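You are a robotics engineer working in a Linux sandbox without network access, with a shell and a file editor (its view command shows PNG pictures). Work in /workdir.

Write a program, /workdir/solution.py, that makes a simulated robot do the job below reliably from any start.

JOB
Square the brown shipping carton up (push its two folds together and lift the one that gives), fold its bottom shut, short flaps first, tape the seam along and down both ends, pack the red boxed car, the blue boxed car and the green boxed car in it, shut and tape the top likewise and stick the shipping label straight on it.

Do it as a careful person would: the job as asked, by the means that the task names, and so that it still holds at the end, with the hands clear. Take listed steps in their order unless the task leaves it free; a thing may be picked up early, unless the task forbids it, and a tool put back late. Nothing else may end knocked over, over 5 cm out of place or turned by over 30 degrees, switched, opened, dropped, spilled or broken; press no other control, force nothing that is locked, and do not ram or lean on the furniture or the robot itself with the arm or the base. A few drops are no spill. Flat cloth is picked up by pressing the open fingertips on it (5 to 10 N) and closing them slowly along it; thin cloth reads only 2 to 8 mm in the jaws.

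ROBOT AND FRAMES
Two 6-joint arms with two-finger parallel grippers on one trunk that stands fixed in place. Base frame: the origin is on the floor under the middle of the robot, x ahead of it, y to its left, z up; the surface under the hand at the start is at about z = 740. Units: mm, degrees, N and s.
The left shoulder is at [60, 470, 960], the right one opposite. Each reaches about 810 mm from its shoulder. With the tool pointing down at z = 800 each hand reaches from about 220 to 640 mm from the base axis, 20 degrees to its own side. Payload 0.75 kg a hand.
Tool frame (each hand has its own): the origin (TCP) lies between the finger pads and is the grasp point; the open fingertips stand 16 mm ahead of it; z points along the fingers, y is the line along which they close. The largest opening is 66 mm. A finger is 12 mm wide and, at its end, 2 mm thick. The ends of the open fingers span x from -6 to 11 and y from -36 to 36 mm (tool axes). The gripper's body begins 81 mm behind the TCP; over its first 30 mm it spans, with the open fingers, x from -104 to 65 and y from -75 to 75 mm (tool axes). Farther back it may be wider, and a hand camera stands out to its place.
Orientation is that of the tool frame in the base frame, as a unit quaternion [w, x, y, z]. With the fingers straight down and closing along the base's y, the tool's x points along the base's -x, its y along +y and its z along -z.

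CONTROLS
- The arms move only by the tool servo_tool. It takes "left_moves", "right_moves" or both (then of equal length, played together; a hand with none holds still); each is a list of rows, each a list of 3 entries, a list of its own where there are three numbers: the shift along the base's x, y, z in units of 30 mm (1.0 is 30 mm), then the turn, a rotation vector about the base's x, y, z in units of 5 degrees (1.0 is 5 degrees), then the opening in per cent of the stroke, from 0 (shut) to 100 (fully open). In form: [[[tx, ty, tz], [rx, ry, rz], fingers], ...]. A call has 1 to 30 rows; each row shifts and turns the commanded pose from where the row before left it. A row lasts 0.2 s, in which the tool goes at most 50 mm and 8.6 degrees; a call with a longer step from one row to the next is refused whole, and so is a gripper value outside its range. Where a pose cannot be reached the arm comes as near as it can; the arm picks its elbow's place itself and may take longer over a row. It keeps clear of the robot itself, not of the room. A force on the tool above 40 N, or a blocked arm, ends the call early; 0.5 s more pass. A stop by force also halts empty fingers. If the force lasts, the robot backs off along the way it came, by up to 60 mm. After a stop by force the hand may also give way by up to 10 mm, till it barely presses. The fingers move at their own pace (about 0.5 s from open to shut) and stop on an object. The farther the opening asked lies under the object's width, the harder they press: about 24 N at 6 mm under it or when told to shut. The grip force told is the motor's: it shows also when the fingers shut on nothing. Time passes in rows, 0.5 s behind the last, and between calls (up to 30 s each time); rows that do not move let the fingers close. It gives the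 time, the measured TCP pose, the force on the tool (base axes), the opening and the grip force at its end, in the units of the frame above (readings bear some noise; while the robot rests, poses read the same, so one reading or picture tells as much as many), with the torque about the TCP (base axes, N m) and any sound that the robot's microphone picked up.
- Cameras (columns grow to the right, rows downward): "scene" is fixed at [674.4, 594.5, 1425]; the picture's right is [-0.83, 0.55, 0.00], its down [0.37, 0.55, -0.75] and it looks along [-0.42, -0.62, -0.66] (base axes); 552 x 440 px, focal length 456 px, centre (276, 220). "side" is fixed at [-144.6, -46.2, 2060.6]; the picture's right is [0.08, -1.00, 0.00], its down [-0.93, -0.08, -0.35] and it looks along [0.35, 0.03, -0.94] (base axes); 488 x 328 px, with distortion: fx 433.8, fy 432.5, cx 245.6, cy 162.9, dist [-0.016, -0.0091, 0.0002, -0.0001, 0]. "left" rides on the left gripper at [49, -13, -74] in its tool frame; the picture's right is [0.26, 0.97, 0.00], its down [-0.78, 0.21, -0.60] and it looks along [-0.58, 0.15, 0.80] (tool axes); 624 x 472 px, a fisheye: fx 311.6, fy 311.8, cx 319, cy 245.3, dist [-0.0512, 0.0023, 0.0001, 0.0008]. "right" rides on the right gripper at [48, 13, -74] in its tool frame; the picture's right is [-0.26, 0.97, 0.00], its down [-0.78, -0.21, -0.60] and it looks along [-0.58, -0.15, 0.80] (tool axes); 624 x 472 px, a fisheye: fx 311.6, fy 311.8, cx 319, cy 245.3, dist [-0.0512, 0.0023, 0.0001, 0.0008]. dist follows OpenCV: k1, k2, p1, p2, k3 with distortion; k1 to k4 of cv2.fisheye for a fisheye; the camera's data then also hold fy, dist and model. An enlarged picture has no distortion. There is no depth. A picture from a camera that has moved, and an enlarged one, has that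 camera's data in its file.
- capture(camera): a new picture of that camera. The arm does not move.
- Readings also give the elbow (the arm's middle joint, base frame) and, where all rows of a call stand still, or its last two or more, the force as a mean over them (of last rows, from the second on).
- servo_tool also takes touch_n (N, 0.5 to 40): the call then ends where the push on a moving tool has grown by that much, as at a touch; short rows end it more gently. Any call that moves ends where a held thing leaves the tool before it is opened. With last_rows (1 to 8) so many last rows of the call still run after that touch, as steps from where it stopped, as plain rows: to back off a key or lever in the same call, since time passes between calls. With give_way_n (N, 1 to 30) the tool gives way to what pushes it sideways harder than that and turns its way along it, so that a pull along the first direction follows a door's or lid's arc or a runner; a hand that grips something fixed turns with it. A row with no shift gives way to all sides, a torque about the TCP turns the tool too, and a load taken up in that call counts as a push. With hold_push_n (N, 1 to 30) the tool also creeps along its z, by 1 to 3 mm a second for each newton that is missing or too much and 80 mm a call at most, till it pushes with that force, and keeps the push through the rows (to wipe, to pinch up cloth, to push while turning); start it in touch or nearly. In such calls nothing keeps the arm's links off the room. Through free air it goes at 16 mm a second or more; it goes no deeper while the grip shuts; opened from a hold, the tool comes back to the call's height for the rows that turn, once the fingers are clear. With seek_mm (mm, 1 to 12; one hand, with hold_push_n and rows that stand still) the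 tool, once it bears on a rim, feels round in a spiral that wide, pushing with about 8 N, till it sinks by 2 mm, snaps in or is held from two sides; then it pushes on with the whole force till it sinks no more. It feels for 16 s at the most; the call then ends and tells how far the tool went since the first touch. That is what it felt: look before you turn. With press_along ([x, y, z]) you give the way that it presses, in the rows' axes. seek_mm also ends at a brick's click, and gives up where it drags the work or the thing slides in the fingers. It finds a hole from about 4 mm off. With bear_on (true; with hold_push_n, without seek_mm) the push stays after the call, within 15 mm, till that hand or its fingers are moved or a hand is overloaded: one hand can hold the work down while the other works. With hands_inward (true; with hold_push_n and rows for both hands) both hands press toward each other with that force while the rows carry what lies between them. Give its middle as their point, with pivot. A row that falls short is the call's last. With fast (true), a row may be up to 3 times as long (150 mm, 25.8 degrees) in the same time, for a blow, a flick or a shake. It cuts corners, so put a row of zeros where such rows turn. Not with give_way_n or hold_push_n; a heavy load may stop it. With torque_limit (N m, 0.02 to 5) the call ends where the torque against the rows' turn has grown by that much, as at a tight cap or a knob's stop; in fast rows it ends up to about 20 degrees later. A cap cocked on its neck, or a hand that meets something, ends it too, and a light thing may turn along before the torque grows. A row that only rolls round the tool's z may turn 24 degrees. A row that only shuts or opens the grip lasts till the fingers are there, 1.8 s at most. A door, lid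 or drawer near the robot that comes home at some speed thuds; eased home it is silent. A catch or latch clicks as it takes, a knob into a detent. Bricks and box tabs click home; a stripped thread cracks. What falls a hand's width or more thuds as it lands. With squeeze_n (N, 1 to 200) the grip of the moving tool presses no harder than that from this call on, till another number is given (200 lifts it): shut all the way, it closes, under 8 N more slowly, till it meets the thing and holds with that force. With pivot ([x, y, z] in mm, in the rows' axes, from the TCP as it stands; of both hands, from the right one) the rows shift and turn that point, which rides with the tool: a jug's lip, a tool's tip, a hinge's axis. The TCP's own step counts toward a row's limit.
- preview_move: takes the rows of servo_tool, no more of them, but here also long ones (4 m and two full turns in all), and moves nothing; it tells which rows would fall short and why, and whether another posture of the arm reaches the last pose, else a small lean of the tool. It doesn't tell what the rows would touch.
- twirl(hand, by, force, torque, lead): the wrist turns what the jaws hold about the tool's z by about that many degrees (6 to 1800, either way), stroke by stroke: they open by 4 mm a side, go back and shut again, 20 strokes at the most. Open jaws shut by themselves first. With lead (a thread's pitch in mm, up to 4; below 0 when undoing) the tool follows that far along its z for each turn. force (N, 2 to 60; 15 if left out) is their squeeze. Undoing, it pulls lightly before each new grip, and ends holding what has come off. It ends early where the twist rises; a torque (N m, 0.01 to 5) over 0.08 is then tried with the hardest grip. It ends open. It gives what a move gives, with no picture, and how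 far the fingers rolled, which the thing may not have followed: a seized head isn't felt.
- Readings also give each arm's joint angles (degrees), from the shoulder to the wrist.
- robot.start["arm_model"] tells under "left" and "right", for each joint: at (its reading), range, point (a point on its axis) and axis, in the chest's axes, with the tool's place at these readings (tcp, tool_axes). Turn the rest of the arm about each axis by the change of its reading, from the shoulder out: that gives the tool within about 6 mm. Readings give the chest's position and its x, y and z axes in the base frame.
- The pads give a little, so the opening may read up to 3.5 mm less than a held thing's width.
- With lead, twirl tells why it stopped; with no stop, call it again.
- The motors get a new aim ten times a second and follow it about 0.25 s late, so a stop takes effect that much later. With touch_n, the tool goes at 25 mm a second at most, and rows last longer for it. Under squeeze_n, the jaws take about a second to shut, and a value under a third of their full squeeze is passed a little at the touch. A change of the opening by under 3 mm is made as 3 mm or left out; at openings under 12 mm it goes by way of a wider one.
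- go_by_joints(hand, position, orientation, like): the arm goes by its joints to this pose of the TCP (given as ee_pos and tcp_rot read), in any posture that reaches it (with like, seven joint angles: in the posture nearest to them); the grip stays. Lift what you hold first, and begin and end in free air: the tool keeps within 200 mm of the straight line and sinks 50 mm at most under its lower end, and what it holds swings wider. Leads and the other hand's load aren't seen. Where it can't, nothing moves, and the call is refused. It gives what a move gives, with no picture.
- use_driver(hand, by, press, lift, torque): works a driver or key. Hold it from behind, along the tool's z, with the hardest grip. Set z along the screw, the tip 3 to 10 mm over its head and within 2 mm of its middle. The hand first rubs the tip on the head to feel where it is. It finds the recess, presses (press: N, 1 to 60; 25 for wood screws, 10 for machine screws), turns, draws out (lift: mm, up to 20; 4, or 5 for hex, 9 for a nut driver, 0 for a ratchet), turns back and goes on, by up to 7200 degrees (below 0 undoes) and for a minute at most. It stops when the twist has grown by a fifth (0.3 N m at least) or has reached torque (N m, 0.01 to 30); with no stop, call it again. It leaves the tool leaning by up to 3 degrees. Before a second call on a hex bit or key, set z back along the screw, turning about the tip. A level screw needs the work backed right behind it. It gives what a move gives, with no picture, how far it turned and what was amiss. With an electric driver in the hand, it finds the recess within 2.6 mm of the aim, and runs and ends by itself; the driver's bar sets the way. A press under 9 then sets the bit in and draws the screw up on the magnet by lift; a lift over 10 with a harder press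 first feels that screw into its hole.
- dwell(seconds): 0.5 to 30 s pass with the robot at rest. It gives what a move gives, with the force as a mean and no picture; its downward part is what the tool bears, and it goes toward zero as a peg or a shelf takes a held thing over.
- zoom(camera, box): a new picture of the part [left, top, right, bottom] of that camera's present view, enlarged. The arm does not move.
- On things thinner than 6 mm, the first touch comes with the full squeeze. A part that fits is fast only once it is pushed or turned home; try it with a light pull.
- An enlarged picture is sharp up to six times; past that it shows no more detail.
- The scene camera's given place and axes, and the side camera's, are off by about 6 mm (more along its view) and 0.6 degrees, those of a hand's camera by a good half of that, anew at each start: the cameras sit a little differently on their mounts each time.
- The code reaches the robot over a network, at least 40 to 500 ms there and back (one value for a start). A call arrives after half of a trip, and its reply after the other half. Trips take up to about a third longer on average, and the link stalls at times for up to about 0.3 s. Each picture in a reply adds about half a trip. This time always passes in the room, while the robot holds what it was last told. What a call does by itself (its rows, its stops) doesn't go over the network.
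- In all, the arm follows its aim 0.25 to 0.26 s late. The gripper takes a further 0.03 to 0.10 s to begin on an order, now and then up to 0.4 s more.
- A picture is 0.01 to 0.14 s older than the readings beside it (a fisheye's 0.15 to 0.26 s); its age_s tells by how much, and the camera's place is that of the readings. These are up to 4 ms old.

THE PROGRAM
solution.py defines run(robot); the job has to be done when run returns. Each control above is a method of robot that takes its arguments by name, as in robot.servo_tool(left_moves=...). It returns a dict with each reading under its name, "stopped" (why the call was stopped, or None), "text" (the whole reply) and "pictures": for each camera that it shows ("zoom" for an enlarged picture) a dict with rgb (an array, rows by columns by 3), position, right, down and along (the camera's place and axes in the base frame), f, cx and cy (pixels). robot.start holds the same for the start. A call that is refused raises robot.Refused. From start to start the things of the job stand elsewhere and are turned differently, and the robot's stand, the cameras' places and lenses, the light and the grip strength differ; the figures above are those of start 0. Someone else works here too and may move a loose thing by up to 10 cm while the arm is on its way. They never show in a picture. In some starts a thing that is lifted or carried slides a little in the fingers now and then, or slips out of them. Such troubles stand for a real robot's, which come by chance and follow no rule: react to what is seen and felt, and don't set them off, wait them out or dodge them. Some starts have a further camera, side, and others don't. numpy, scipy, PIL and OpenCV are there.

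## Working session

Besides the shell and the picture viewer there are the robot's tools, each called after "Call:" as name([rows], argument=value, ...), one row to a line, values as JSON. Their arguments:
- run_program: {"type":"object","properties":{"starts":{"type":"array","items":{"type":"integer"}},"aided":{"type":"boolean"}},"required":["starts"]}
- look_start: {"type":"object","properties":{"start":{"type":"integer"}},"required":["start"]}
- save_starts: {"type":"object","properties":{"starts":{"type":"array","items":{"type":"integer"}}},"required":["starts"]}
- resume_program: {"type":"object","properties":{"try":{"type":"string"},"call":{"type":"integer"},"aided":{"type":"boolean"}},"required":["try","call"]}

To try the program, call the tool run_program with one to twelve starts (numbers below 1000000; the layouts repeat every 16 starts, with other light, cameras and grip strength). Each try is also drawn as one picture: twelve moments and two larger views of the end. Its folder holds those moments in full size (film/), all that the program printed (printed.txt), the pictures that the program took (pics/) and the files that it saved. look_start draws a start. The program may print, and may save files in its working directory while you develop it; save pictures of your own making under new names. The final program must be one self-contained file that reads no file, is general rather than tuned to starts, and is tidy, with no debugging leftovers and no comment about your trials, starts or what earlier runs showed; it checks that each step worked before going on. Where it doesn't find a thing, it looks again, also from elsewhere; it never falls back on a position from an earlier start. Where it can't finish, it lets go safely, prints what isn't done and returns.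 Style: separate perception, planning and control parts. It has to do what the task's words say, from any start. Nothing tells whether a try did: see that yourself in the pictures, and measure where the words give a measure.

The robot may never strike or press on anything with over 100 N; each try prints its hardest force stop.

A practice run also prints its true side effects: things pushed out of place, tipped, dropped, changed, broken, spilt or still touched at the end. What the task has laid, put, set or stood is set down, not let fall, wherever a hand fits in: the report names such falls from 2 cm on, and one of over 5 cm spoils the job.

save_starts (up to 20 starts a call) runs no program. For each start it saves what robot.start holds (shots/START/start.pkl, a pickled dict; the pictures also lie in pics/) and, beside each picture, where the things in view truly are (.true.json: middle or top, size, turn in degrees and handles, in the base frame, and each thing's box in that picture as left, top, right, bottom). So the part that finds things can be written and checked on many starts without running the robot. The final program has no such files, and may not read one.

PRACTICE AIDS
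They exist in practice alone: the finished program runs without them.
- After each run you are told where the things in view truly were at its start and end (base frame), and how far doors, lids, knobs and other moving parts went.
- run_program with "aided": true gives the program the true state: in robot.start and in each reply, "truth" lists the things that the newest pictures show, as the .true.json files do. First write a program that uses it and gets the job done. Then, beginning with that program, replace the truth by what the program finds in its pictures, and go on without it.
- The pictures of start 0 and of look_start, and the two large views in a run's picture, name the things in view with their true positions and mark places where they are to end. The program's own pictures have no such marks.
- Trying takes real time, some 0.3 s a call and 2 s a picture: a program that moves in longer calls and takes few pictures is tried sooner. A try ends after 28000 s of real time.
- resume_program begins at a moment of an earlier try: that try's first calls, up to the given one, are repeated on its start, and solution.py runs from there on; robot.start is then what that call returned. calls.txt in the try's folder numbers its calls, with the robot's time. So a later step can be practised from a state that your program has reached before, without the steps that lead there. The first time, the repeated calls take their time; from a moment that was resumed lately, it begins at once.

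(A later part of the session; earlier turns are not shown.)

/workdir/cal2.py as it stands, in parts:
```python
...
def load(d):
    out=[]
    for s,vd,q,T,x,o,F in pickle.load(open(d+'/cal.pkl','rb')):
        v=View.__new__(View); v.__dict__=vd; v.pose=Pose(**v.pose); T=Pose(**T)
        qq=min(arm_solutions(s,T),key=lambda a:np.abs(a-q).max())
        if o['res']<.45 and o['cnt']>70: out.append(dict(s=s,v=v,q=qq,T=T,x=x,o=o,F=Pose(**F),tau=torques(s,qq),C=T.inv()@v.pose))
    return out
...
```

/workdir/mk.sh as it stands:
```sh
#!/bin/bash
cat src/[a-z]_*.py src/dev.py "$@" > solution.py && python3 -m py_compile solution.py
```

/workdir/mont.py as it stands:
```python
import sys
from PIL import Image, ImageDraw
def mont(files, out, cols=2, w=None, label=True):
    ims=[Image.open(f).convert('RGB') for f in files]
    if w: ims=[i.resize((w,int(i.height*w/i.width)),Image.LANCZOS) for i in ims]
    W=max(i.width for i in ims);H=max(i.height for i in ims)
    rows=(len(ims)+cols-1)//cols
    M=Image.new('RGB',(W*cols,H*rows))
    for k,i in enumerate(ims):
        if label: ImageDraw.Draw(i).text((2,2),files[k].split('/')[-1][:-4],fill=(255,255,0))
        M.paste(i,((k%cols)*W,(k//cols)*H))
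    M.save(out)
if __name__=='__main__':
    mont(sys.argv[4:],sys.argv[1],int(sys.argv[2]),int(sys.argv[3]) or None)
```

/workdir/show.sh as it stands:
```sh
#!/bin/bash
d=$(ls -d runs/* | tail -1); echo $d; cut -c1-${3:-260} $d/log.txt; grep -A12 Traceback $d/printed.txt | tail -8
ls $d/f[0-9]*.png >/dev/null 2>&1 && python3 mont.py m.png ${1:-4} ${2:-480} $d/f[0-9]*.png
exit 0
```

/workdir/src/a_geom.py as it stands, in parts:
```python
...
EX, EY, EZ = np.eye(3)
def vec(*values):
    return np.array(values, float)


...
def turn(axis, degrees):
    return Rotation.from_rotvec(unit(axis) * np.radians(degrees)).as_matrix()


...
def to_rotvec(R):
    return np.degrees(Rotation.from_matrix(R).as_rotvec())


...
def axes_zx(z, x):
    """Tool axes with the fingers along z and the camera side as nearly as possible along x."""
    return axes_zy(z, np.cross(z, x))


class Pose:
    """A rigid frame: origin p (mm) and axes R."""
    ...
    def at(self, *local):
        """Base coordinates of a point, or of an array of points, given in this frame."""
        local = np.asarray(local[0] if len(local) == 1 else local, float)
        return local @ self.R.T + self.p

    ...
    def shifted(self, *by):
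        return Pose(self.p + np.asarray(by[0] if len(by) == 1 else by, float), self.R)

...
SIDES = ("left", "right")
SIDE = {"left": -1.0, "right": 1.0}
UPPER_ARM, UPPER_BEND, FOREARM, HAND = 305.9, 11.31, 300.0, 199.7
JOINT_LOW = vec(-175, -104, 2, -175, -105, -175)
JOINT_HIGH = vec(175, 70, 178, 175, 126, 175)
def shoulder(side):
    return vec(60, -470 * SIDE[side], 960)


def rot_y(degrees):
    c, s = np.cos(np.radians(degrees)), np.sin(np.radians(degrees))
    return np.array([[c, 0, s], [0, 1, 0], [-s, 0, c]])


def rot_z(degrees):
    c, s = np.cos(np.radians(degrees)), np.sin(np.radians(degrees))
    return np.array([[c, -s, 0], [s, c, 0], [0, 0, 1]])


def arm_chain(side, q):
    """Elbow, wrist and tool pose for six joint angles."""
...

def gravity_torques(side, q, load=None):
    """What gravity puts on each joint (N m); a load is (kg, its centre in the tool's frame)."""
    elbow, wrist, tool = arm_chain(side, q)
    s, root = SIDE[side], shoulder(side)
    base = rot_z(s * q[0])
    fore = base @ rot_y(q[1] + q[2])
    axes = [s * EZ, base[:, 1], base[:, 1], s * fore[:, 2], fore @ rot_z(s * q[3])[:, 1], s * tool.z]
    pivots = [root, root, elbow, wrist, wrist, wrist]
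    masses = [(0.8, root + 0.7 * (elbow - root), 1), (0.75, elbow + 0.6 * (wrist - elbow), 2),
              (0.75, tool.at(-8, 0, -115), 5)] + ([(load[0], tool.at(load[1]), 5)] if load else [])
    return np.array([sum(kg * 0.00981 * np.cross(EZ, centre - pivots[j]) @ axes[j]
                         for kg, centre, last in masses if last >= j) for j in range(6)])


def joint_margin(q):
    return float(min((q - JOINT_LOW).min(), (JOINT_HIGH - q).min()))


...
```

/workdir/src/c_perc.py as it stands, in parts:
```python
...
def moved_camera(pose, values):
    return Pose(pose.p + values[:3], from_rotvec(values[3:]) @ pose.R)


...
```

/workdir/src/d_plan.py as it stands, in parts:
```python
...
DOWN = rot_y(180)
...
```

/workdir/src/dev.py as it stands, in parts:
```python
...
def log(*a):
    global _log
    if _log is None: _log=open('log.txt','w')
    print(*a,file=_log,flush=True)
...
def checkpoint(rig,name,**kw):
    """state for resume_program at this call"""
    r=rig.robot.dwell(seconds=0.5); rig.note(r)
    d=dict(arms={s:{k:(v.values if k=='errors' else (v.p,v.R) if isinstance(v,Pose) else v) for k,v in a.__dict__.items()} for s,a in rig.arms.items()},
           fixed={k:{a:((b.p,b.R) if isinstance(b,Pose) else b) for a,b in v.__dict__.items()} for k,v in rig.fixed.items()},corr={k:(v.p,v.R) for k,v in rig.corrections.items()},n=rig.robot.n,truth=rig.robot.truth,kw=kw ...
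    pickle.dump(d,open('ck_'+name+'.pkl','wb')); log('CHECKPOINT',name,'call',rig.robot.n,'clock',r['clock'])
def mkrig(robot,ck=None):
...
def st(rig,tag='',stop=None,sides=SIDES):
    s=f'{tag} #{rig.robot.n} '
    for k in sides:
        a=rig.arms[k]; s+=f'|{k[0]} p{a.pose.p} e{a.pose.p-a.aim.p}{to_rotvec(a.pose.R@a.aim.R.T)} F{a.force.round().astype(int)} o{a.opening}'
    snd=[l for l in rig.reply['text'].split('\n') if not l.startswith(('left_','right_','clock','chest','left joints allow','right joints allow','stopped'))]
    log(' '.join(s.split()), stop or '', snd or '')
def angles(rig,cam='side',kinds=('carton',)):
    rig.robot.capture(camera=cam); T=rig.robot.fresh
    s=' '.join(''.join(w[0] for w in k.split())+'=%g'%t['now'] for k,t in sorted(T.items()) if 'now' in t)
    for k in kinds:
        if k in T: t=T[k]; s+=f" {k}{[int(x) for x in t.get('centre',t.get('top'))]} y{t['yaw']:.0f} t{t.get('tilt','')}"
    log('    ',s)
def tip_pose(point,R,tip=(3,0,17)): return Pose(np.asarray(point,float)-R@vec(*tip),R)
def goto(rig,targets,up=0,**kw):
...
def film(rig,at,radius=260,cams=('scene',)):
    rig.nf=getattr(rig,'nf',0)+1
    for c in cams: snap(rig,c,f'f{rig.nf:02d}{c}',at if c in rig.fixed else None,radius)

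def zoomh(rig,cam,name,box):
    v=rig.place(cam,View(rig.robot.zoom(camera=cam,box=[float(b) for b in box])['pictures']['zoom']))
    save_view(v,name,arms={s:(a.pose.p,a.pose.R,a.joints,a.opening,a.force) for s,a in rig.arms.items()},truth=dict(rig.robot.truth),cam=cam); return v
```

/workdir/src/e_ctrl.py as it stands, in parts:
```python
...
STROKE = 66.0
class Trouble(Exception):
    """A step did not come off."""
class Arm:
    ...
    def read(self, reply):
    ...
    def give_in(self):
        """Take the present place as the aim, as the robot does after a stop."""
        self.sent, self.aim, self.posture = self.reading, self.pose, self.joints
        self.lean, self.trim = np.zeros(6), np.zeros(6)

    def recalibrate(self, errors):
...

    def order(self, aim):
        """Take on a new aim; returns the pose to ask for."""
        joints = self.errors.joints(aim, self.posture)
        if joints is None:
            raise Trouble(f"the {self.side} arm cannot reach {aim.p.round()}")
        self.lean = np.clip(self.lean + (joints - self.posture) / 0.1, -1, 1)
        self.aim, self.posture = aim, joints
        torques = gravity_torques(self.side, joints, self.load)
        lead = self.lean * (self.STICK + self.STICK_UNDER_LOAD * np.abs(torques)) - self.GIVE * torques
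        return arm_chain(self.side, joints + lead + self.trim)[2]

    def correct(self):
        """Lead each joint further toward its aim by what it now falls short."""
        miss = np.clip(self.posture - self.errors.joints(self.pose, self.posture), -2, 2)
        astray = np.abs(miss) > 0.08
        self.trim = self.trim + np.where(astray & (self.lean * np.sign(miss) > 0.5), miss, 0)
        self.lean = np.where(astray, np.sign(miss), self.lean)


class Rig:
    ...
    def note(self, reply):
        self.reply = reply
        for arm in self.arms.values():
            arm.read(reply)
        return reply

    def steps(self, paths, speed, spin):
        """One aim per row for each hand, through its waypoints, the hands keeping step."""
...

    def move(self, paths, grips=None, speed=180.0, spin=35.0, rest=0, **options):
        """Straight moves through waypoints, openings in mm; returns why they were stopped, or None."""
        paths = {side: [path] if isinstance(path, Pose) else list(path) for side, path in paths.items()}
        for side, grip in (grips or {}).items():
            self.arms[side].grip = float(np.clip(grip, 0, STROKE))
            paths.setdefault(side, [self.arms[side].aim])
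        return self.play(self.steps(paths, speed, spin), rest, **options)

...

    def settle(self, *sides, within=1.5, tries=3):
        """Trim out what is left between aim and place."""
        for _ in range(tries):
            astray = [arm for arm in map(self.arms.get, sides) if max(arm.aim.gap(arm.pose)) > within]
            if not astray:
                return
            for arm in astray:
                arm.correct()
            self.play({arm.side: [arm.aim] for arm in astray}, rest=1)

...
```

```bash
cd /workdir && ./show.sh 3 480
```

```text
runs/016_start4
goto left [  64.    10.4  115.5  -12.1   45.9 -122.4]
goto right [ 54.7  11.2 114.9   4.1  41.1 157.8]
above #50 |l p[254.2 136.8 775. ] e[ 0.3 -1.6 0.5][ 0. 0.1 -0.2] F[ 1 -1 4] o66.1|r p[ 281.6 -141.1 776.1] e[-2.7 0.4 1.3][ 0.2 -0.3 -0.2] F[2 1 3] o0.0  
above #53 |l p[253.4 139.5 773.7] e[-0.6 1.1 -0.8][ 0.2 0.1 -0.2] F[ 3 -6 -6] o66.1|r p[ 286.2 -140.6 774.6] e[ 1.9 0.9 -0.1][ 0.4 -0.1 0.2] F[ 3 2 -7] o0.0  
down #54 |l p[253.2 140.8 766.8] e[-0.7 2.4 3.2][ 0.2 -0. 0. ] F[-1 2 3] o66.1|r p[ 284.8 -140.7 759.4] e[ 0.5 0.7 -0.4][0.4 0.1 0.8] F[-3 -3 5] o0.0  ["left hand out of reach, approached as far as the arm can: row 3 (row 3: the arm would meet the robot's body
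touch #55 |l p[265. 135.8 767.4] e[-1.4 0.9 3.8][ 0.2 -0. -0.2] F[-4 6 2] o66.1|r p[ 285. -140.4 759.4] e[ 0.7 1. -0.4][0.4 0.1 0.7] F[-3 -3 4] o0.0  
     bbf=0 btf=0 bw=178 fbf=0 ftf=0 lbf=0 ltf=0 lw=2 rbf=-0 rw=2 carton[401, 102, 742] y-106 t0
pin #58 |l p[266.1 135.3 766.7] e[-0.3 0.4 22.1][-0. 0. 0.] F[-2 2 3] o66.1|r p[ 285.2 -140.2 759.4] e[ 0.9 1.2 -0.4][0.4 0.1 0.7] F[-2 -4 5] o0.0  ["left hand out of reach, approached as far as the arm can: row 2 (row 2: the arm would meet the robot's body; s
     bbf=0 btf=0 bw=178 fbf=0 ftf=0 lbf=0 ltf=0 lw=2 rbf=-0 rw=2 carton[402, 102, 742] y-106 t0
CHECKPOINT pre call 61 clock 138.5
in #62 |r p[ 289.7 -128.8 758.9] e[ 1.7 -0.8 -0.9][ 0.1 -0. 0.4] F[-5 -8 4] o0.0  
     bbf=0 btf=0 bw=178 fbf=0 ftf=0 lbf=0 ltf=0 lw=2 rbf=-0 rw=2 carton[405, 105, 742] y-107 t0
up6 #64 |r p[ 288.4 -128.3 769.5] e[ 0.2 -1.1 -1.1][0. 0.4 0.6] F[ 0 -1 -7] o0.0  
     bbf=0 btf=0 bw=178 fbf=0 ftf=0 lbf=0 ltf=0 lw=2 rbf=-0 rw=2 carton[405, 106, 742] y-107 t0
up12 #66 |r p[ 290.7 -125.2 784.9] e[ 1.8 -0.3 -0.7][0.2 0.5 0.5] F[-1 -1 -7] o0.0  
     bbf=0 btf=0 bw=178 fbf=0 ftf=0 lbf=0 ltf=0 lw=2 rbf=-0 rw=2 carton[405, 106, 742] y-107 t0
up20 #68 |r p[ 292.8 -119.7 804.8] e[ 2.4 -0.2 -0.3][0.3 0.3 0.4] F[ 2 2 -6] o0.0  
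     bbf=0 btf=0 bw=178 fbf=0 ftf=0 lbf=0 ltf=0 lw=2 rbf=-0 rw=2 carton[405, 106, 742] y-107 t0
up30 #70 |r p[ 294.6 -109.5 825.7] e[ 1.3 -0.3 -2.3][0.3 0.4 0.5] F[ 1 -1 -7] o0.0  
     bbf=0 btf=0 bw=178 fbf=0 ftf=0 lbf=0 ltf=0 lw=2 rbf=-0 rw=2 carton[405, 106, 742] y-107 t0
up40 #72 |r p[299.4 -95.3 847.7] e[ 2.2 0. -0.9][0.3 0.4 0.6] F[ 0 -1 -7] o0.0  
     bbf=0 btf=0 bw=178 fbf=0 ftf=0 lbf=0 ltf=0 lw=2 rbf=-0 rw=2 carton[405, 106, 742] y-107 t0
     bbf=0 btf=0 bw=178 fbf=0 ftf=0 lbf=0 ltf=0 lw=2 rbf=-0 rw=2 carton[405, 106, 742] y-107 t0
     bbf=0 btf=0 bw=178 fbf=0 ftf=0 lbf=0 ltf=0 lw=2 rbf=-0 rw=2 carton[405, 106, 742] y-107 t0
```

View /workdir/m.png

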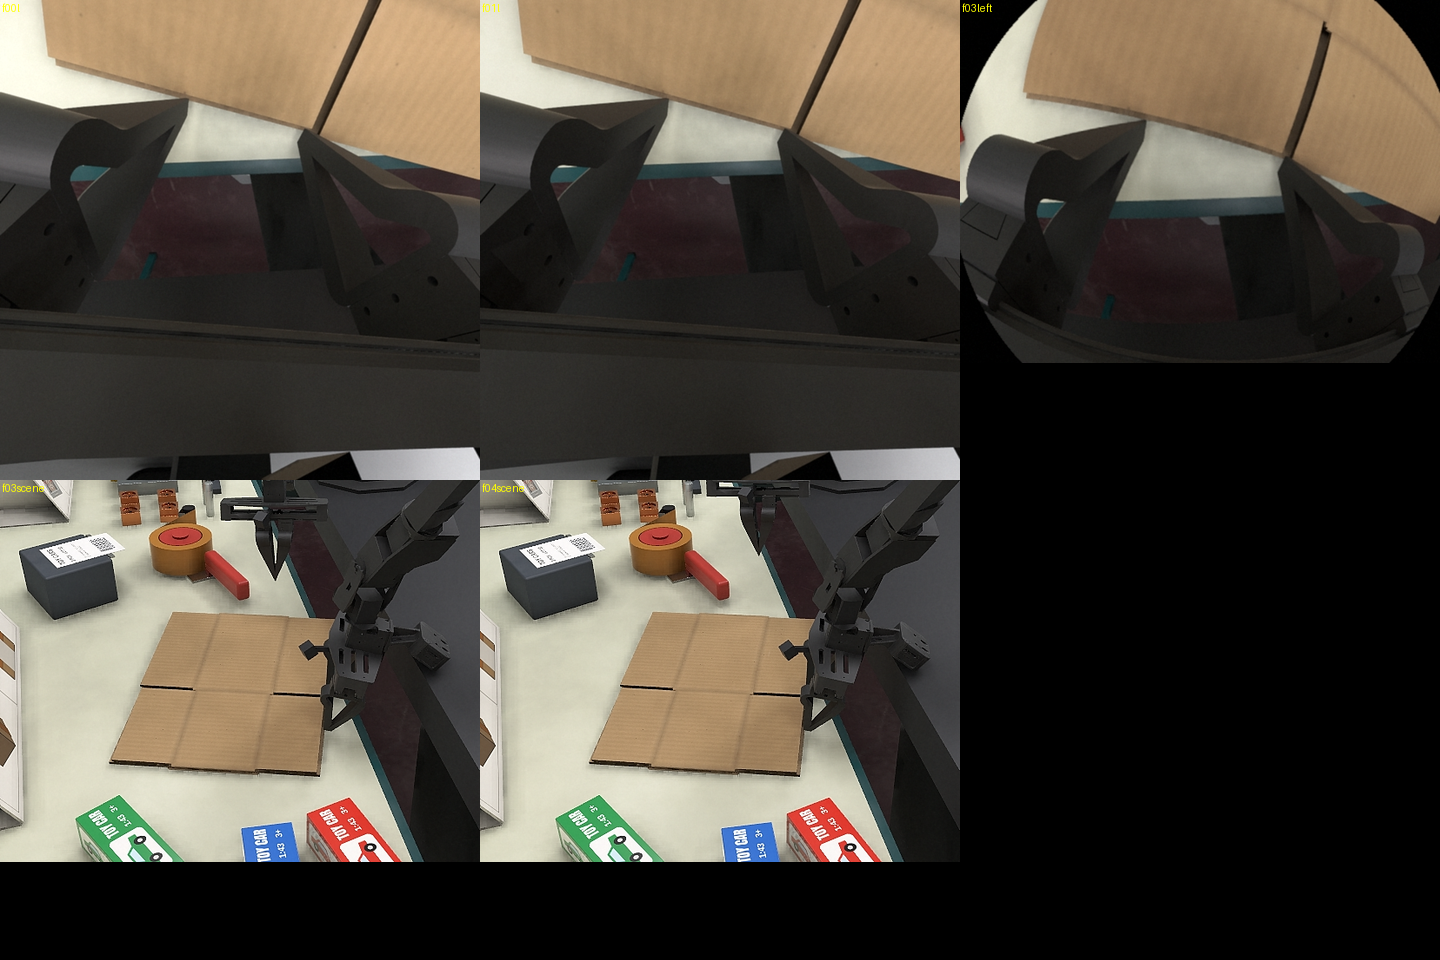

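```bash
cd /workdir && cat > exp/p1.py <<'E'
import re
def run(robot):
    rig=mkrig(robot,'013_start4/ck_cal'); C=Pose(*rig.kw['C']); u,v=C.x,C.y
    def preview(side,poses):
        cur=rig.arms[side].sent; rows=[]
        for P in poses:
            rows.append([((P.p-cur.p)/30).tolist(),(to_rotvec(P.R@cur.R.T)/5).tolist(),100]); cur=P
        return robot.preview_move(**{side+'_moves':rows})
    for name,R in (('camback',DOWN),('camfwd',rot_z(170)@DOWN),('camleft',rot_z(-90)@DOWN),('tilt45',rot_y(135)),('tilt80',rot_y(100))):
      for y in (450,150):
        for z in (760,820,900):
            t=time.time()
            try: r=preview('left',[Pose((400,y,950),R)]+[Pose((x,y,z),R) for x in range(440,100,-20)])
            except robot.Refused as e: log('refused',e); continue
            log(name,y,z,'%.1fs'%(time.time()-t),r['text'][:420].replace('\n',' / '))
    log(r.keys())
E
./mk.sh exp/p1.py
```

```text
(no output)
```

Call:
resume_program(try="013_start4", call=48)

```text
start 4: the program ran to its end; ended at 126 s after 30 calls; force stops 0; side effects: none; picture: runs/017_start4/film.png
truly, at the start (base frame, mm): brown shipping carton middle [396.0, 104.0, 742.0], turned -105.0 degrees; red boxed car middle [308.0, 383.0, 761.0], turned -74.0 degrees; brown shipping carton inside top [351.0, 116.0, 816.0], turned -105.0 degrees; blue boxed car middle [395.0, 399.0, 761.0], turned -92.0 degrees; green boxed car middle [531.0, 328.0, 761.0], turned -60.0 degrees; shipping label middle [584.0, -281.0, 815.0], turned -66.0 degrees; brown shipping carton back bottom flap middle [271.0, -12.0, 751.0], turned to 0.0 degrees (shut 90.0, open 0.0); brown shipping carton back wall middle [358.0, -36.0, 751.0], turned to 178.0 degrees (shut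 90.0, open 0.0); brown shipping carton front bottom flap middle [309.0, 127.0, 742.0], turned to 0.0 degrees (shut 90.0, open 0.0); brown shipping carton back top flap middle [445.0, -60.0, 751.0], turned to 0.0 degrees (shut 90.0, open 0.0); brown shipping carton left bottom flap middle [321.0, 153.0, 748.0], turned to 0.0 degrees (shut 90.0, open 0.0); brown shipping carton left wall middle [404.0, 130.0, 748.0], turned to 2.0 degrees (shut 90.0, open 0.0); brown shipping carton front top flap middle [483.0, 80.0, 742.0], turned to 0.0 degrees (shut 90.0, open 0.0); brown shipping carton left top flap middle [487.0, 107.0, 748.0], turned to 0.0 degrees (shut 90.0, open 0.0); red tape gun middle [405.0, -314.0, 769.0], turned -72.0 degrees; label feeder middle [608.0, -270.0, 777.0], turned -66.0 degrees
truly, at the end (base frame, mm): brown shipping carton middle [396.0, 104.0, 742.0], turned -105.0 degrees; red boxed car middle [308.0, 383.0, 761.0], turned -74.0 degrees; brown shipping carton inside top [351.0, 116.0, 816.0], turned -105.0 degrees; blue boxed car middle [395.0, 399.0, 761.0], turned -92.0 degrees; green boxed car middle [531.0, 328.0, 761.0], turned -60.0 degrees; shipping label middle [584.0, -281.0, 815.0], turned -66.0 degrees; guide pillar middle [355.0, -545.0, 775.0], turned -90.0 degrees; red tape gun middle [405.0, -314.0, 769.0], turned -72.0 degrees; guide pillar middle [355.0, -605.0, 775.0], turned -90.0 degrees; cavity insert middle [435.0, -550.0, 753.0], turned 86.0 degrees; cavity insert middle [435.0, -625.0, 753.0], turned -90.0 degrees; cavity insert middle [510.0, -550.0, 753.0], turned -87.0 degrees; clamp bar middle [330.0, -705.0, 746.0], turned -3.0 degrees; brown shipping carton left bottom flap middle [321.0, 153.0, 748.0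], turned to 0.0 degrees (shut 90.0, open 0.0); cavity insert middle [510.0, -625.0, 753.0], turned 94.0 degrees; brown shipping carton front bottom flap middle [309.0, 127.0, 742.0], turned to 0.0 degrees (shut 90.0, open 0.0)
truly, parts that move: brown shipping carton back bottom flap turns from 90 (shut) to 0 (open) degrees: 0 at the start, 0 to 0 on the way, 0 at the end; brown shipping carton back wall turns from 90 (shut) to 0 (open) degrees: 178 at the start, 178 to 178 on the way, 178 at the end; brown shipping carton front bottom flap turns from 90 (shut) to 0 (open) degrees: 0 at the start, 0 to 0 on the way, 0 at the end; brown shipping carton back top flap turns from 90 (shut) to 0 (open) degrees: 0 at the start, 0 to 0 on the way, 0 at the end; brown shipping carton left bottom flap turns from 90 (shut) to 0 (open) degrees: 0 at the start, 0 to 0 on the way, 0 at the end; brown shipping carton left wall turns from 90 (shut) to 0 (open) degrees: 2 at the start, 2 to 2 on the way, 2 at the end; brown shipping carton front top flap turns from 90 (shut) to 0 (open) degrees: 0 at the start, 0 to 0 on the way, 0 at the end; brown shipping carton left top flap turns from 90 (shut) to 0 (open) degrees: 0 at the start, 0 to 0 on the way, 0 at the end
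```

```bash
cd /workdir && ./show.sh 3 480 330
```

```text
runs/017_start4
camback 450 760 0.2s left hand would fall short: row 13, 14, 15, 16, 17, 18 (row 13: the arm would meet the robot's body; short by 15.0 mm and 0.0 degrees; no clear posture reaches the last pose from here)
camback 450 820 0.2s left hand would fall short: row 14, 15, 16, 17, 18 (row 14: the arm would meet the robot's body; short by 15.0 mm and 0.0 degrees; no clear posture reaches the last pose from here)
camback 450 900 0.2s left hand would fall short: row 16, 17, 18 (row 16: the arm would meet the robot's body; short by 15.0 mm and 0.0 degrees; no clear posture reaches the last pose from here)
camback 150 760 0.2s left hand would fall short: row 13, 14, 15, 16, 17, 18 (row 13: the arm would meet the robot's body; short by 16.0 mm and 0.0 degrees; no clear posture reaches the last pose from here)
camback 150 820 0.2s left hand would fall short: row 15, 16, 17, 18 (row 15: the arm would meet the robot's body; short by 12.0 mm and 0.0 degrees; no clear posture reaches the last pose from here)
camback 150 900 0.2s every row is in reach
camfwd 450 760 0.2s left hand would fall short: row 1, 2, 3, 4, 5, 6, 7, 8, 9, 10, 11, 12, 13, 14, 15, 16, 17, 18 (row 1: joint 6 at its end (1 is at the shoulder); short by 8.0 mm and 10.0 degrees; no clear posture reaches the last pose from here)
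camfwd 450 820 0.2s left hand would fall short: row 1, 2, 3, 4, 5, 6, 7, 8, 9, 10, 11, 12, 13, 14, 15, 16, 17, 18 (row 1: joint 6 at its end (1 is at the shoulder); short by 8.0 mm and 10.0 degrees; no clear posture reaches the last pose from here)
camfwd 450 900 0.2s left hand would fall short: row 1, 2, 3, 4, 5, 6, 7, 8, 9, 10, 11, 12, 13, 14, 15, 16, 17, 18 (row 1: joint 6 at its end (1 is at the shoulder); short by 8.0 mm and 10.0 degrees; no clear posture reaches the last pose from here)
camfwd 150 760 0.2s left hand would fall short: row 14, 15, 16, 17, 18 (row 14: the arm would meet the robot's body; short by 15.0 mm and 0.0 degrees; no clear posture reaches the last pose from here)
camfwd 150 820 0.2s left hand would fall short: row 15, 16, 17, 18 (row 15: the arm would meet the robot's body; short by 20.0 mm and 0.0 degrees; no clear posture reaches the last pose from here)
camfwd 150 900 0.2s every row is in reach
camleft 450 760 0.2s left hand would fall short: row 12, 13, 14, 15, 16, 17, 18 (row 12: the arm would meet the robot's body; short by 12.0 mm and 0.0 degrees; no clear posture reaches the last pose from here)
camleft 450 820 0.2s left hand would fall short: row 13, 14, 15, 16, 17, 18 (row 13: the arm would meet the robot's body; short by 13.0 mm and 0.0 degrees; no clear posture reaches the last pose from here)
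camleft 450 900 0.2s left hand would fall short: row 15, 16, 17, 18 (row 15: the arm would meet the robot's body; short by 19.0 mm and 0.0 degrees; no clear posture reaches the last pose from here)
camleft 150 760 0.2s left hand would fall short: row 12, 13, 14, 15, 16, 17, 18 (row 12: the arm would meet the robot's body; short by 12.0 mm and 0.0 degrees; no clear posture reaches the last pose from here)
camleft 150 820 0.2s left hand would fall short: row 13, 14, 15, 16, 17, 18 (row 13: the arm would meet the robot's body; short by 6.0 mm and 0.0 degrees; no clear posture reaches the last pose from here)
camleft 150 900 0.2s every row is in reach
tilt45 450 760 0.2s left hand would fall short: row 2, 3, 4, 5, 6, 7, 8, 9, 10, 11, 12, 13, 14, 15, 16, 17, 18 (row 2: the arm can't take that pose from this posture; short by 164.0 mm and 0.0 degrees; no clear posture reaches the last pose from here)
tilt45 450 820 0.2s left hand would fall short: row 2, 3, 10, 11, 12, 13, 14, 15, 16, 17, 18 (row 2: the arm can't take that pose from this posture; short by 98.0 mm and 0.0 degrees; no clear posture reaches the last pose from here)
tilt45 450 900 0.3s left hand would fall short: row 12, 13, 14, 15, 16, 17, 18 (row 12: the arm would meet the robot's body; short by 4.0 mm and 0.0 degrees; no clear posture reaches the last pose from here)
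tilt45 150 760 0.2s left hand would fall short: row 9, 10, 11, 12, 13, 14, 15, 16, 17, 18 (row 9: the arm would meet the robot's body; short by 8.0 mm and 0.0 degrees; no clear posture reaches the last pose from here)
tilt45 150 820 0.4s left hand would fall short: row 11, 12, 13, 14, 15, 16, 17, 18 (row 11: the arm would meet the robot's body; short by 21.0 mm and 0.0 degrees; no clear posture reaches the last pose from here)
tilt45 150 900 0.2s every row is in reach
tilt80 450 760 0.2s left hand would fall short: row 1, 2, 3, 4, 5, 6, 7, 8, 9, 10, 11, 12, 13, 14, 15, 16, 17, 18 (row 1: the arm can't take that pose from this posture; short by 42.0 mm and 24.0 degrees; no clear posture reaches the last pose from here)
tilt80 450 820 0.2s left hand would fall short: row 1, 2, 3, 4, 5, 6, 7, 8, 9, 10, 11, 12, 13, 14, 15, 16, 17, 18 (row 1: the arm can't take that pose from this posture; short by 42.0 mm and 24.0 degrees; no clear posture reaches the last pose from here)
tilt80 450 900 0.2s left hand would fall short: row 1, 2, 3, 4, 5, 6, 7, 8, 9, 10, 11, 12, 13, 14, 15, 16, 17, 18 (row 1: the arm can't take that pose from this posture; short by 42.0 mm and 24.0 degrees; no clear posture reaches the last pose from here)
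tilt80 150 760 0.3s left hand would fall short: row 5, 6, 7, 8, 9, 10, 11, 12, 13, 14, 15, 16, 17, 18 (row 5: the arm would meet the robot's body; short by 21.0 mm and 0.0 degrees; no clear posture reaches the last pose from here)
tilt80 150 820 0.3s left hand would fall short: row 5, 6, 7, 8, 9, 10, 11, 12, 13, 14, 15, 16, 17, 18 (row 5: the arm would meet the robot's body; short by 7.0 mm and 0.0 degrees; no clear posture reaches the last pose from here)
tilt80 150 900 0.2s left hand would fall short: row 17, 18 (row 17: the arm would meet the robot's body; short by 4.0 mm and 0.0 degrees; no clear posture reaches the last pose from here; it does with the tool turned by [2.0, 11.0, 10.0] degrees about the base axes)
dict_keys(['stopped', 'text', 'left hand would fall short', 'pictures'])
```

```bash
cd /workdir && cat > exp/e7.py <<'E'
def run(robot):
    rig=mkrig(robot,'013_start4/ck_cal'); C=Pose(*rig.kw['C']); u,v=C.x,C.y
    RL=lambda t: axes_zx(turn(u,t)@-EZ,-v); RR=lambda t: axes_zx(turn(v,t)@-EZ,-u)
    L=lambda vv,z,t=8: tip_pose(C.at(3,vv,z),RL(t),(-2.5,0,17))
    R=lambda uu,z,t=12: tip_pose(C.at(uu,-40,z),RR(t),(9,0,17))
    rig.right.grip=0
    goto(rig,{'left':L(-132,0),'right':R(252,0)},120)
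    s=rig.move({'left':L(-132,20),'right':R(252,20)},rest=1);st(rig,'above',s); rig.settle(*SIDES); st(rig,'above',s)
    s=rig.move({'left':L(-132,8),'right':R(252,5)},speed=30,rest=1); st(rig,'down',s)
    s=rig.move({'left':L(-116,8)},speed=20,rest=1); st(rig,'touch',s); angles(rig)
    zoomh(rig,'left','f00l',(100,150,540,470))
    s=rig.move({'left':L(-116,-12)},speed=20,rest=1); st(rig,'pin',s); angles(rig)
    zoomh(rig,'left','f01l',(100,150,540,470))
    checkpoint(rig,'pre',C=(C.p,C.R))
    s=rig.move({'right':R(236,5)},speed=20,rest=1); st(rig,'in',s,['right']); angles(rig)
    for a in (5,10,16,24):
        p=vec(100,0,3.7)+rot_y(-a)@vec(145,0,0)
        s=rig.move({'right':R(p[0]-9,p[2]-3)},speed=30,rest=1); st(rig,f'up{a}',s,['right']); angles(rig)
    rig.nf=2; film(rig,C.at(70,0,40),cams=('left','scene'))
    s=rig.move({'right':rig.right.aim.shifted(u*60+EZ*10)},speed=50,rest=1); angles(rig); rig.robot.dwell(seconds=3); angles(rig); film(rig,C.at(70,0,40))
E
./mk.sh exp/e7.py
```

```text
(no output)
```

Call:
resume_program(try="013_start4", call=48, aided=true)

```text
start 4: the program ran to its end; ended at 156 s after 30 calls; force stops 1, the hardest at 40 N; side effects: none; picture: runs/018_start4/film.png
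truly, at the start (base frame, mm): brown shipping carton middle [396.0, 104.0, 742.0], turned -105.0 degrees; red boxed car middle [308.0, 383.0, 761.0], turned -74.0 degrees; brown shipping carton inside top [351.0, 116.0, 816.0], turned -105.0 degrees; blue boxed car middle [395.0, 399.0, 761.0], turned -92.0 degrees; green boxed car middle [531.0, 328.0, 761.0], turned -60.0 degrees; shipping label middle [584.0, -281.0, 815.0], turned -66.0 degrees; brown shipping carton back bottom flap middle [271.0, -12.0, 751.0], turned to 0.0 degrees (shut 90.0, open 0.0); brown shipping carton back wall middle [358.0, -36.0, 751.0], turned to 178.0 degrees (shut 90.0, open 0.0); brown shipping carton front bottom flap middle [309.0, 127.0, 742.0], turned to 0.0 degrees (shut 90.0, open 0.0); brown shipping carton back top flap middle [445.0, -60.0, 751.0], turned to 0.0 degrees (shut 90.0, open 0.0); brown shipping carton left bottom flap middle [321.0, 153.0, 748.0], turned to 0.0 degrees (shut 90.0, open 0.0); brown shipping carton left wall middle [404.0, 130.0, 748.0], turned to 2.0 degrees (shut 90.0, open 0.0); brown shipping carton front top flap middle [483.0, 80.0, 742.0], turned to 0.0 degrees (shut 90.0, open 0.0); brown shipping carton left top flap middle [487.0, 107.0, 748.0], turned to 0.0 degrees (shut 90.0, open 0.0); red tape gun middle [405.0, -314.0, 769.0], turned -72.0 degrees; label feeder middle [608.0, -270.0, 777.0], turned -66.0 degrees
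truly, at the end (base frame, mm): brown shipping carton middle [414.0, 104.0, 742.0], turned -103.0 degrees; red boxed car middle [308.0, 383.0, 761.0], turned -74.0 degrees; brown shipping carton inside top [368.0, 114.0, 816.0], turned -103.0 degrees; blue boxed car middle [395.0, 399.0, 761.0], turned -92.0 degrees; green boxed car middle [531.0, 328.0, 761.0], turned -60.0 degrees; shipping label middle [584.0, -281.0, 815.0], turned -66.0 degrees; brown shipping carton front bottom flap middle [327.0, 124.0, 742.0], turned to -0.1 degrees (shut 90.0, open 0.0); brown shipping carton left bottom flap middle [336.0, 150.0, 748.0], turned to 0.5 degrees (shut 90.0, open 0.0); brown shipping carton left wall middle [421.0, 131.0, 748.0], turned to 2.0 degrees (shut 90.0, open 0.0); brown shipping carton back bottom flap middle [294.0, -17.0, 751.0], turned to -0.0 degrees (shut 90.0, open 0.0); brown shipping carton right bottom flap middle [292.0, -45.0, 744.0], turned to 0.0 degrees (shut 90.0, open 0.0); brown shipping carton right wall middle [376.0, -64.0, 744.0], turned to 2.0 degrees (shut 90.0, open 0.0); brown shipping carton back wall middle [382.0, -37.0, 751.0], turned to 178.0 degrees (shut 90.0, open 0.0); brown shipping carton right top flap middle [460.0, -83.0, 744.0], turned to 0.0 degrees (shut 90.0, open 0.0); red tape gun middle [405.0, -314.0, 769.0], turned -72.0 degrees; brown shipping carton left top flap middle [505.0, 112.0, 748.0], turned to 0.3 degrees (shut 90.0, open 0.0)
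truly, parts that move: brown shipping carton back bottom flap turns from 90 (shut) to 0 (open) degrees: 0 at the start, 0 to 0 on the way, -0 at the end; brown shipping carton back wall turns from 90 (shut) to 0 (open) degrees: 178 at the start, 177.7 to 178 on the way, 178 at the end; brown shipping carton front bottom flap turns from 90 (shut) to 0 (open) degrees: 0 at the start, -0.7 to 0 on the way, -0.1 at the end; brown shipping carton back top flap turns from 90 (shut) to 0 (open) degrees: 0 at the start, 0 to 0.2 on the way, 0.2 at the end; brown shipping carton left bottom flap turns from 90 (shut) to 0 (open) degrees: 0 at the start, 0 to 1.1 on the way, 0.5 at the end; brown shipping carton left wall turns from 90 (shut) to 0 (open) degrees: 2 at the start, 2 to 2.3 on the way, 2 at the end; brown shipping carton front top flap turns from 90 (shut) to 0 (open) degrees: 0 at the start, 0 to 0.1 on the way, 0.1 at the end; brown shipping carton left top flap turns from 90 (shut) to 0 (open) degrees: 0 at the start, 0 to 0.3 on the way, 0.3 at the end
```

```bash
cd /workdir && ./show.sh 5 380
```

```text
runs/018_start4
goto left [ 61.1  12.5 111.3  -5.9  50.5  50.3]
goto right [ 54.7  11.2 114.9   4.1  41.1 157.8]
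above #50 |l p[260.5 133.8 777.1] e[-0.9 -2.5 0.6][-0.3 0. -0.7] F[ 1 -1 4] o66.1|r p[ 282.1 -140.8 776.7] e[-2.2 0.7 2. ][-0. -0.2 -0.2] F[2 1 3] o0.0  
above #53 |l p[260.4 136.7 776.2] e[-1. 0.4 -0.3][0.3 0. 0.6] F[-1 3 2] o66.1|r p[ 285. -141.9 773.7] e[ 0.8 -0.5 -1.1][-0.1 0.1 0.3] F[ 4 5 -4] o0.0  
down #54 |l p[260.9 135.1 765.1] e[-0.5 -1.3 0.7][0.1 0.1 0.4] F[0 1 4] o66.1|r p[ 283.9 -142.1 758.8] e[-0.4 -0.7 -0.9][-0. 0.2 0.7] F[-2 -2 4] o0.0  
touch #55 |l p[275.2 133.1 764.3] e[-1.6 1.1 -0.2][0.1 0.1 0.2] F[-5 7 3] o66.1|r p[ 284. -142. 758.7] e[-0.3 -0.6 -1. ][-0. 0.2 0.7] F[-2 -2 6] o0.0  
     bbf=0 btf=0 bw=178 fbf=-0 ftf=0 lbf=0.4 ltf=0 lw=2 rbf=-0 rw=2 carton[403, 100, 742] y-106 t0
pin #58 |l p[279.2 128.2 761.5] e[0. 0. 0.][0. 0. 0.] F[-2 1 4] o66.1|r p[ 283.9 -142. 758.7] e[-0.4 -0.6 -1. ][-0. 0.4 0.7] F[-2 -1 0] o0.0 stopped in row 6 (left hand): the force on the tool passed its limit at 40 N (the readings are from after the stop); th
     bbf=0 btf=0 bw=178 fbf=-0.1 ftf=0 lbf=0.4 ltf=0 lw=2 rbf=-0 rw=2 carton[408, 95, 742] y-105 t0
CHECKPOINT pre call 61 clock 137.8
in #62 |r p[ 292.1 -134.1 760.7] e[ 3.5 -8. 1. ][-0.6 0.5 0. ] F[ -7 -16 8] o0.0  ['stops so far: 1, the hardest at 40 N']
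     bbf=0 btf=0 bw=178 fbf=-0 ftf=0 lbf=0.4 ltf=0 lw=2 rbf=-0 rw=2 carton[410, 100, 742] y-105 t0
up5 #64 |r p[ 292. -133.9 764.6] e[ 3.2 -8.4 -3.5][-0.7 0.7 -0.1] F[ 1 -5 -11] o0.0  ['stops so far: 1, the hardest at 40 N']
     bbf=0 btf=0 bw=177.7 fbf=-0.6 ftf=0 lbf=1 ltf=0 lw=2.3 rbf=-0 rw=2.3 carton[410, 101, 744] y-105 t1
up10 #66 |r p[ 292.5 -132.9 776.3] e[ 3.3 -9. -4.3][-0.9 0.8 -0.4] F[ 1 -4 -11] o0.0  ['stops so far: 1, the hardest at 40 N']
     bbf=0 btf=0 bw=177.8 fbf=-0.7 ftf=0 lbf=1.1 ltf=0 lw=2.2 rbf=-0 rw=2.2 carton[410, 103, 762] y-104 t9
up16 #68 |r p[ 290.4 -120.3 796.8] e[0.3 0.3 1.4][0.1 0. 0.8] F[-1 -1 -7] o0.0  ['stops so far: 1, the hardest at 40 N']
     bbf=-0 btf=0.2 bw=178 fbf=-0.1 ftf=0.1 lbf=0.5 ltf=0.3 lw=2 rbf=0 rw=2 carton[414, 104, 742] y-103 t0
up24 #70 |r p[ 294.2 -113.1 816.9] e[2.2 0.9 2.5][0.2 0.3 0.6] F[-1 0 -7] o0.0  ['stops so far: 1, the hardest at 40 N']
     bbf=-0 btf=0.2 bw=178 fbf=-0.1 ftf=0.1 lbf=0.5 ltf=0.3 lw=2 rbf=0 rw=2 carton[414, 104, 742] y-103 t0
     bbf=-0 bw=178 fbf=-0.1 ftf=0.1 lbf=0.5 ltf=0.3 lw=2 rbf=0 rw=2 carton[414, 104, 742] y-103 t0
     bbf=-0 bw=178 fbf=-0.1 ftf=0.1 lbf=0.5 ltf=0.3 lw=2 rbf=0 rw=2 carton[414, 104, 742] y-103 t0
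```

View /workdir/m.png

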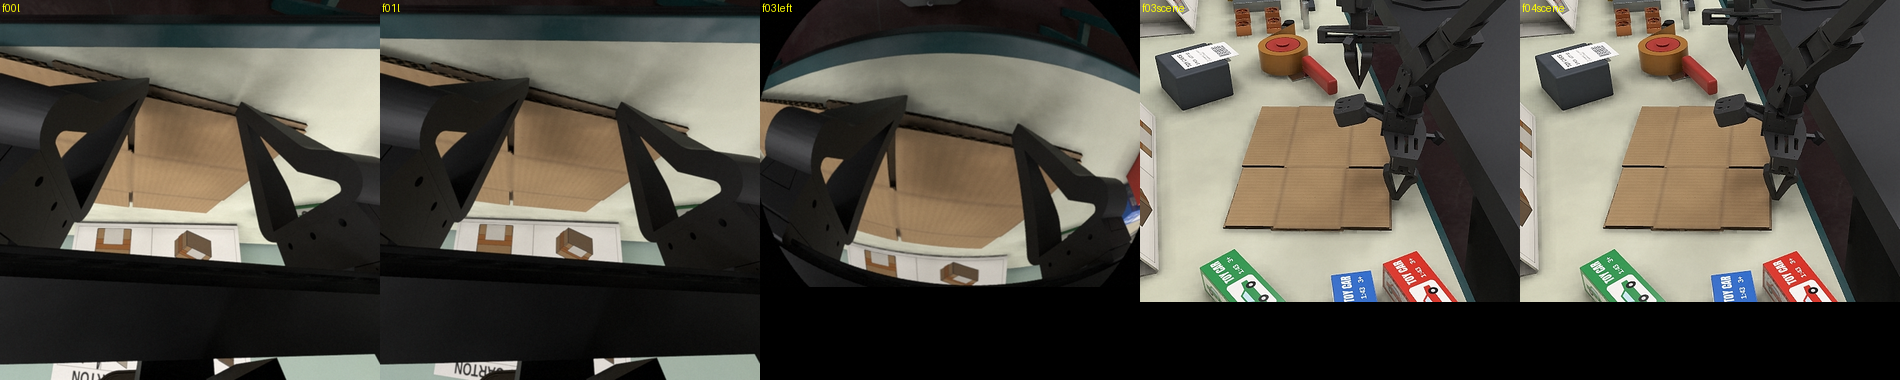

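```bash
cd /workdir && python3 - <<'E'
import re
g=open('src/a_geom.py').read()
old=g[g.index('def gravity_torques'):g.index('def joint_margin')]
new='''def joint_torques(side, q, load=None, push=(0, 0, 0)):
    """What gravity and a push of the fingertips put on each joint (N m); a load is (kg, its centre in the tool)."""
    elbow, wrist, tool = arm_chain(side, q)
    s, root = SIDE[side], shoulder(side)
    base = rot_z(s * q[0])
    fore = base @ rot_y(q[1] + q[2])
    axes = np.array([s * EZ, base[:, 1], base[:, 1], s * fore[:, 2], fore @ rot_z(s * q[3])[:, 1], s * tool.z])
    pivots = np.array([root, root, elbow, wrist, wrist, wrist])
    weight = -9.81 * EZ
    forces = [(0.8 * weight, root + 0.7 * (elbow - root), 1), (0.75 * weight, elbow + 0.6 * (wrist - elbow), 2),
              (0.75 * weight, tool.at(-8, 0, -115), 5), (-np.asarray(push, float), tool.at(FINGERTIP), 5)]
    if load:
        forces.append((load[0] * weight, tool.at(load[1]), 5))
    return sum((np.cross(point - pivots, force) * axes).sum(1) * (np.arange(6) <= last)
               for force, point, last in forces) / 1000


'''
g=g.replace(old,new).replace("JOINT_LOW =","FINGERTIP = vec(3, 0, 17)\nJOINT_LOW =")
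open('src/a_geom.py','w').write(g)
c=open('src/e_ctrl.py').read()
c=c.replace('''        self.lean, self.trim = np.zeros(6), np.zeros(6)
''','''        self.lean, self.trim, self.push = np.zeros(6), np.zeros(6), np.zeros(3)
''')
old=c[c.index('    def order(self, aim):'):c.index('    def correct(self):')]
new='''    def order(self, aim, push):
        """Take on a new aim and a force to push with there; returns the pose to ask for."""
        joints = self.errors.joints(aim, self.posture)
        if joints is None:
            raise Trouble(f"the {self.side} arm cannot reach {aim.p.round()}")
        torques = joint_torques(self.side, joints, self.load, push)
        bracing = self.GIVE * (joint_torques(self.side, joints, self.load, self.push) - torques)
        self.lean = np.clip(self.lean + (joints - self.posture + bracing) / 0.1, -1, 1)
        self.aim, self.posture, self.push = aim, joints, push
        lead = self.lean * (self.STICK + self.STICK_UNDER_LOAD * np.abs(torques)) - self.GIVE * torques
        return arm_chain(self.side, joints + lead + self.trim)[2]

'''
c=c.replace(old,new)
old=c[c.index('    def move(self, paths'):c.index('    def settle(')]
new='''    def move(self, paths=None, grips=None, pushes=None, speed=180.0, spin=35.0, rest=0, **options):
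        """Straight moves through waypoints, openings in mm, pushes in N; returns why they were stopped, or None."""
        paths = {side: [path] if isinstance(path, Pose) else list(path) for side, path in (paths or {}).items()}
        for side, grip in (grips or {}).items():
            self.arms[side].grip = float(np.clip(grip, 0, STROKE))
            paths.setdefault(side, [self.arms[side].aim])
        for side in pushes or {}:
            paths.setdefault(side, [self.arms[side].aim] * 3)
        return self.play(self.steps(paths, speed, spin), rest, pushes, **options)

    def play(self, aims, rest=0, pushes=None, **options):
        """Send one row for each aim; each hand's push changes evenly on the way."""
        plans = {}
        for side, poses in aims.items():
            now = self.arms[side].push
            plan = list(zip(poses, np.linspace(now, (pushes or {}).get(side, now), len(poses) + 1)[1:]))
            plans[side] = plan + plan[-1:] * rest
        for first in range(0, len(next(iter(plans.values()))), 30):
            rows = {side + "_moves": [self.arms[side].row(aim, push) for aim, push in plan[first:first + 30]]
                    for side, plan in plans.items()}
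            stopped = self.note(self.robot.servo_tool(**rows, **options))["stopped"]
            if stopped:
                for side in aims:
                    self.arms[side].give_in()
                return stopped
        return None

'''
c=c.replace(old,new)
c=c.replace('''    def correct(self):''','''    def row(self, aim, push):
        """The row of servo_tool that heads for an aim."""
        order = self.order(aim, push)
        shift, spun = order.p - self.sent.p, to_rotvec(order.R @ self.sent.R.T)
        shift *= min(1.0, 49.0 / max(np.linalg.norm(shift), 1e-9))
        spun *= min(1.0, 8.5 / max(np.linalg.norm(spun), 1e-9))
        self.sent = moved_camera(self.sent, np.append(shift, spun))
        return [np.round(shift / 30, 6).tolist(), np.round(spun / 5, 6).tolist(), self.grip / STROKE * 100]

    def correct(self):''')
open('src/e_ctrl.py','w').write(c)
E
grep -n gravity_torques src/*.py
cat > exp/e8.py <<'E'
def run(robot):
    rig=mkrig(robot,'013_start4/ck_cal'); C=Pose(*rig.kw['C']); u,v=C.x,C.y
    RD=axes_zx(-EZ,-v)
    goto(rig,{'right':tip_pose(C.at(85,15,12.5),RD)},100)
    s=rig.move({'right':tip_pose(C.at(85,15,13),RD)},speed=100,rest=1); st(rig,'on',s,['right'])
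    s=rig.move(pushes={'right':-8*EZ},rest=1); st(rig,'press',s,['right'])
    C=C.shifted(v*55)
    s=rig.move({'right':tip_pose(C.at(85,15,13),RD)},speed=60,rest=1); st(rig,'drag',s,['right']); angles(rig); log(C.p)
    s=rig.move(pushes={'right':-20*EZ},rest=1); st(rig,'press',s,['right'])
    t=rig.robot.truth['carton']; C=Pose(t['centre'][:2]+[740],rot_z(t['yaw'])); u,v=C.x,C.y
    RL=axes_zx(turn(u,38)@-EZ,-v)
    L=lambda vv,z: tip_pose(C.at(0,vv,z),RL,(-2.5,0,17))
    goto(rig,{'left':L(-135,9)},120)
    s=rig.move({'left':L(-135,20)},rest=1); rig.settle('left'); st(rig,'above',s)
    s=rig.move({'left':L(-135,9)},speed=30,rest=1); st(rig,'down',s,['left'])
    checkpoint(rig,'pre',C=(C.p,C.R))
    s=rig.move({'left':L(-121,9)},speed=20,rest=1); st(rig,'touch',s,['left']); angles(rig)
    s=rig.move(pushes={'left':6*v},rest=1); st(rig,'push',s,['left']); angles(rig)
    film(rig,C.at(70,0,40),cams=('left',))
    for a,r in ((8,67),(16,65),(25,62),(40,58)):
        s=rig.move({'left':L(-53-r*np.cos(np.radians(a)),8+r*np.sin(np.radians(a)))},pushes={'left':(4 if a<20 else 0)*v},speed=30,rest=1); st(rig,f'arc{a}',s,['left']); angles(rig)
    film(rig,C.at(70,0,40),cams=('left','scene'))
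    s=rig.move({'left':L(-90,11)},speed=40,rest=1); st(rig,'under',s,['left']); angles(rig)
    s=rig.move(pushes={'left':-22*EZ},rest=1); st(rig,'pin',s,['left']); angles(rig)
    film(rig,C.at(70,0,40),cams=('left','scene'))
    s=rig.move({'right':rig.right.aim.shifted(0,0,60)},pushes={'right':0*EZ})
    RR=lambda t: axes_zx(turn(v,t)@-EZ,-u)
    R=lambda uu,z,t=14: tip_pose(C.at(uu,-40,z),RR(t),(9,0,17))
    rig.right.grip=0
    goto(rig,{'right':R(252,0)},80)
    s=rig.move({'right':R(252,20)},rest=1); rig.settle('right')
    s=rig.move({'right':[R(252,5),R(245,5)]},speed=30,rest=1); st(rig,'down',s)
    checkpoint(rig,'pinned',C=(C.p,C.R))
    s=rig.move(pushes={'right':-10*u},rest=1); st(rig,'in',s); angles(rig)
    for a in (5,10,16,24,35):
        p=vec(100,0,3.7)+rot_y(-a)@vec(145,0,0)
        s=rig.move({'right':R(p[0],p[2]-3)},speed=30,rest=1); st(rig,f'up{a}',s,['right']); angles(rig)
    film(rig,C.at(70,0,40),cams=('left','scene'))
    s=rig.move({'right':rig.right.aim.shifted(u*60+EZ*10)},pushes={'right':0*u},speed=50,rest=1); angles(rig); rig.robot.dwell(seconds=3); angles(rig); film(rig,C.at(70,0,40))
    checkpoint(rig,'open',C=(C.p,C.R))
E
./mk.sh exp/e8.py
```

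```text
(no output)
```

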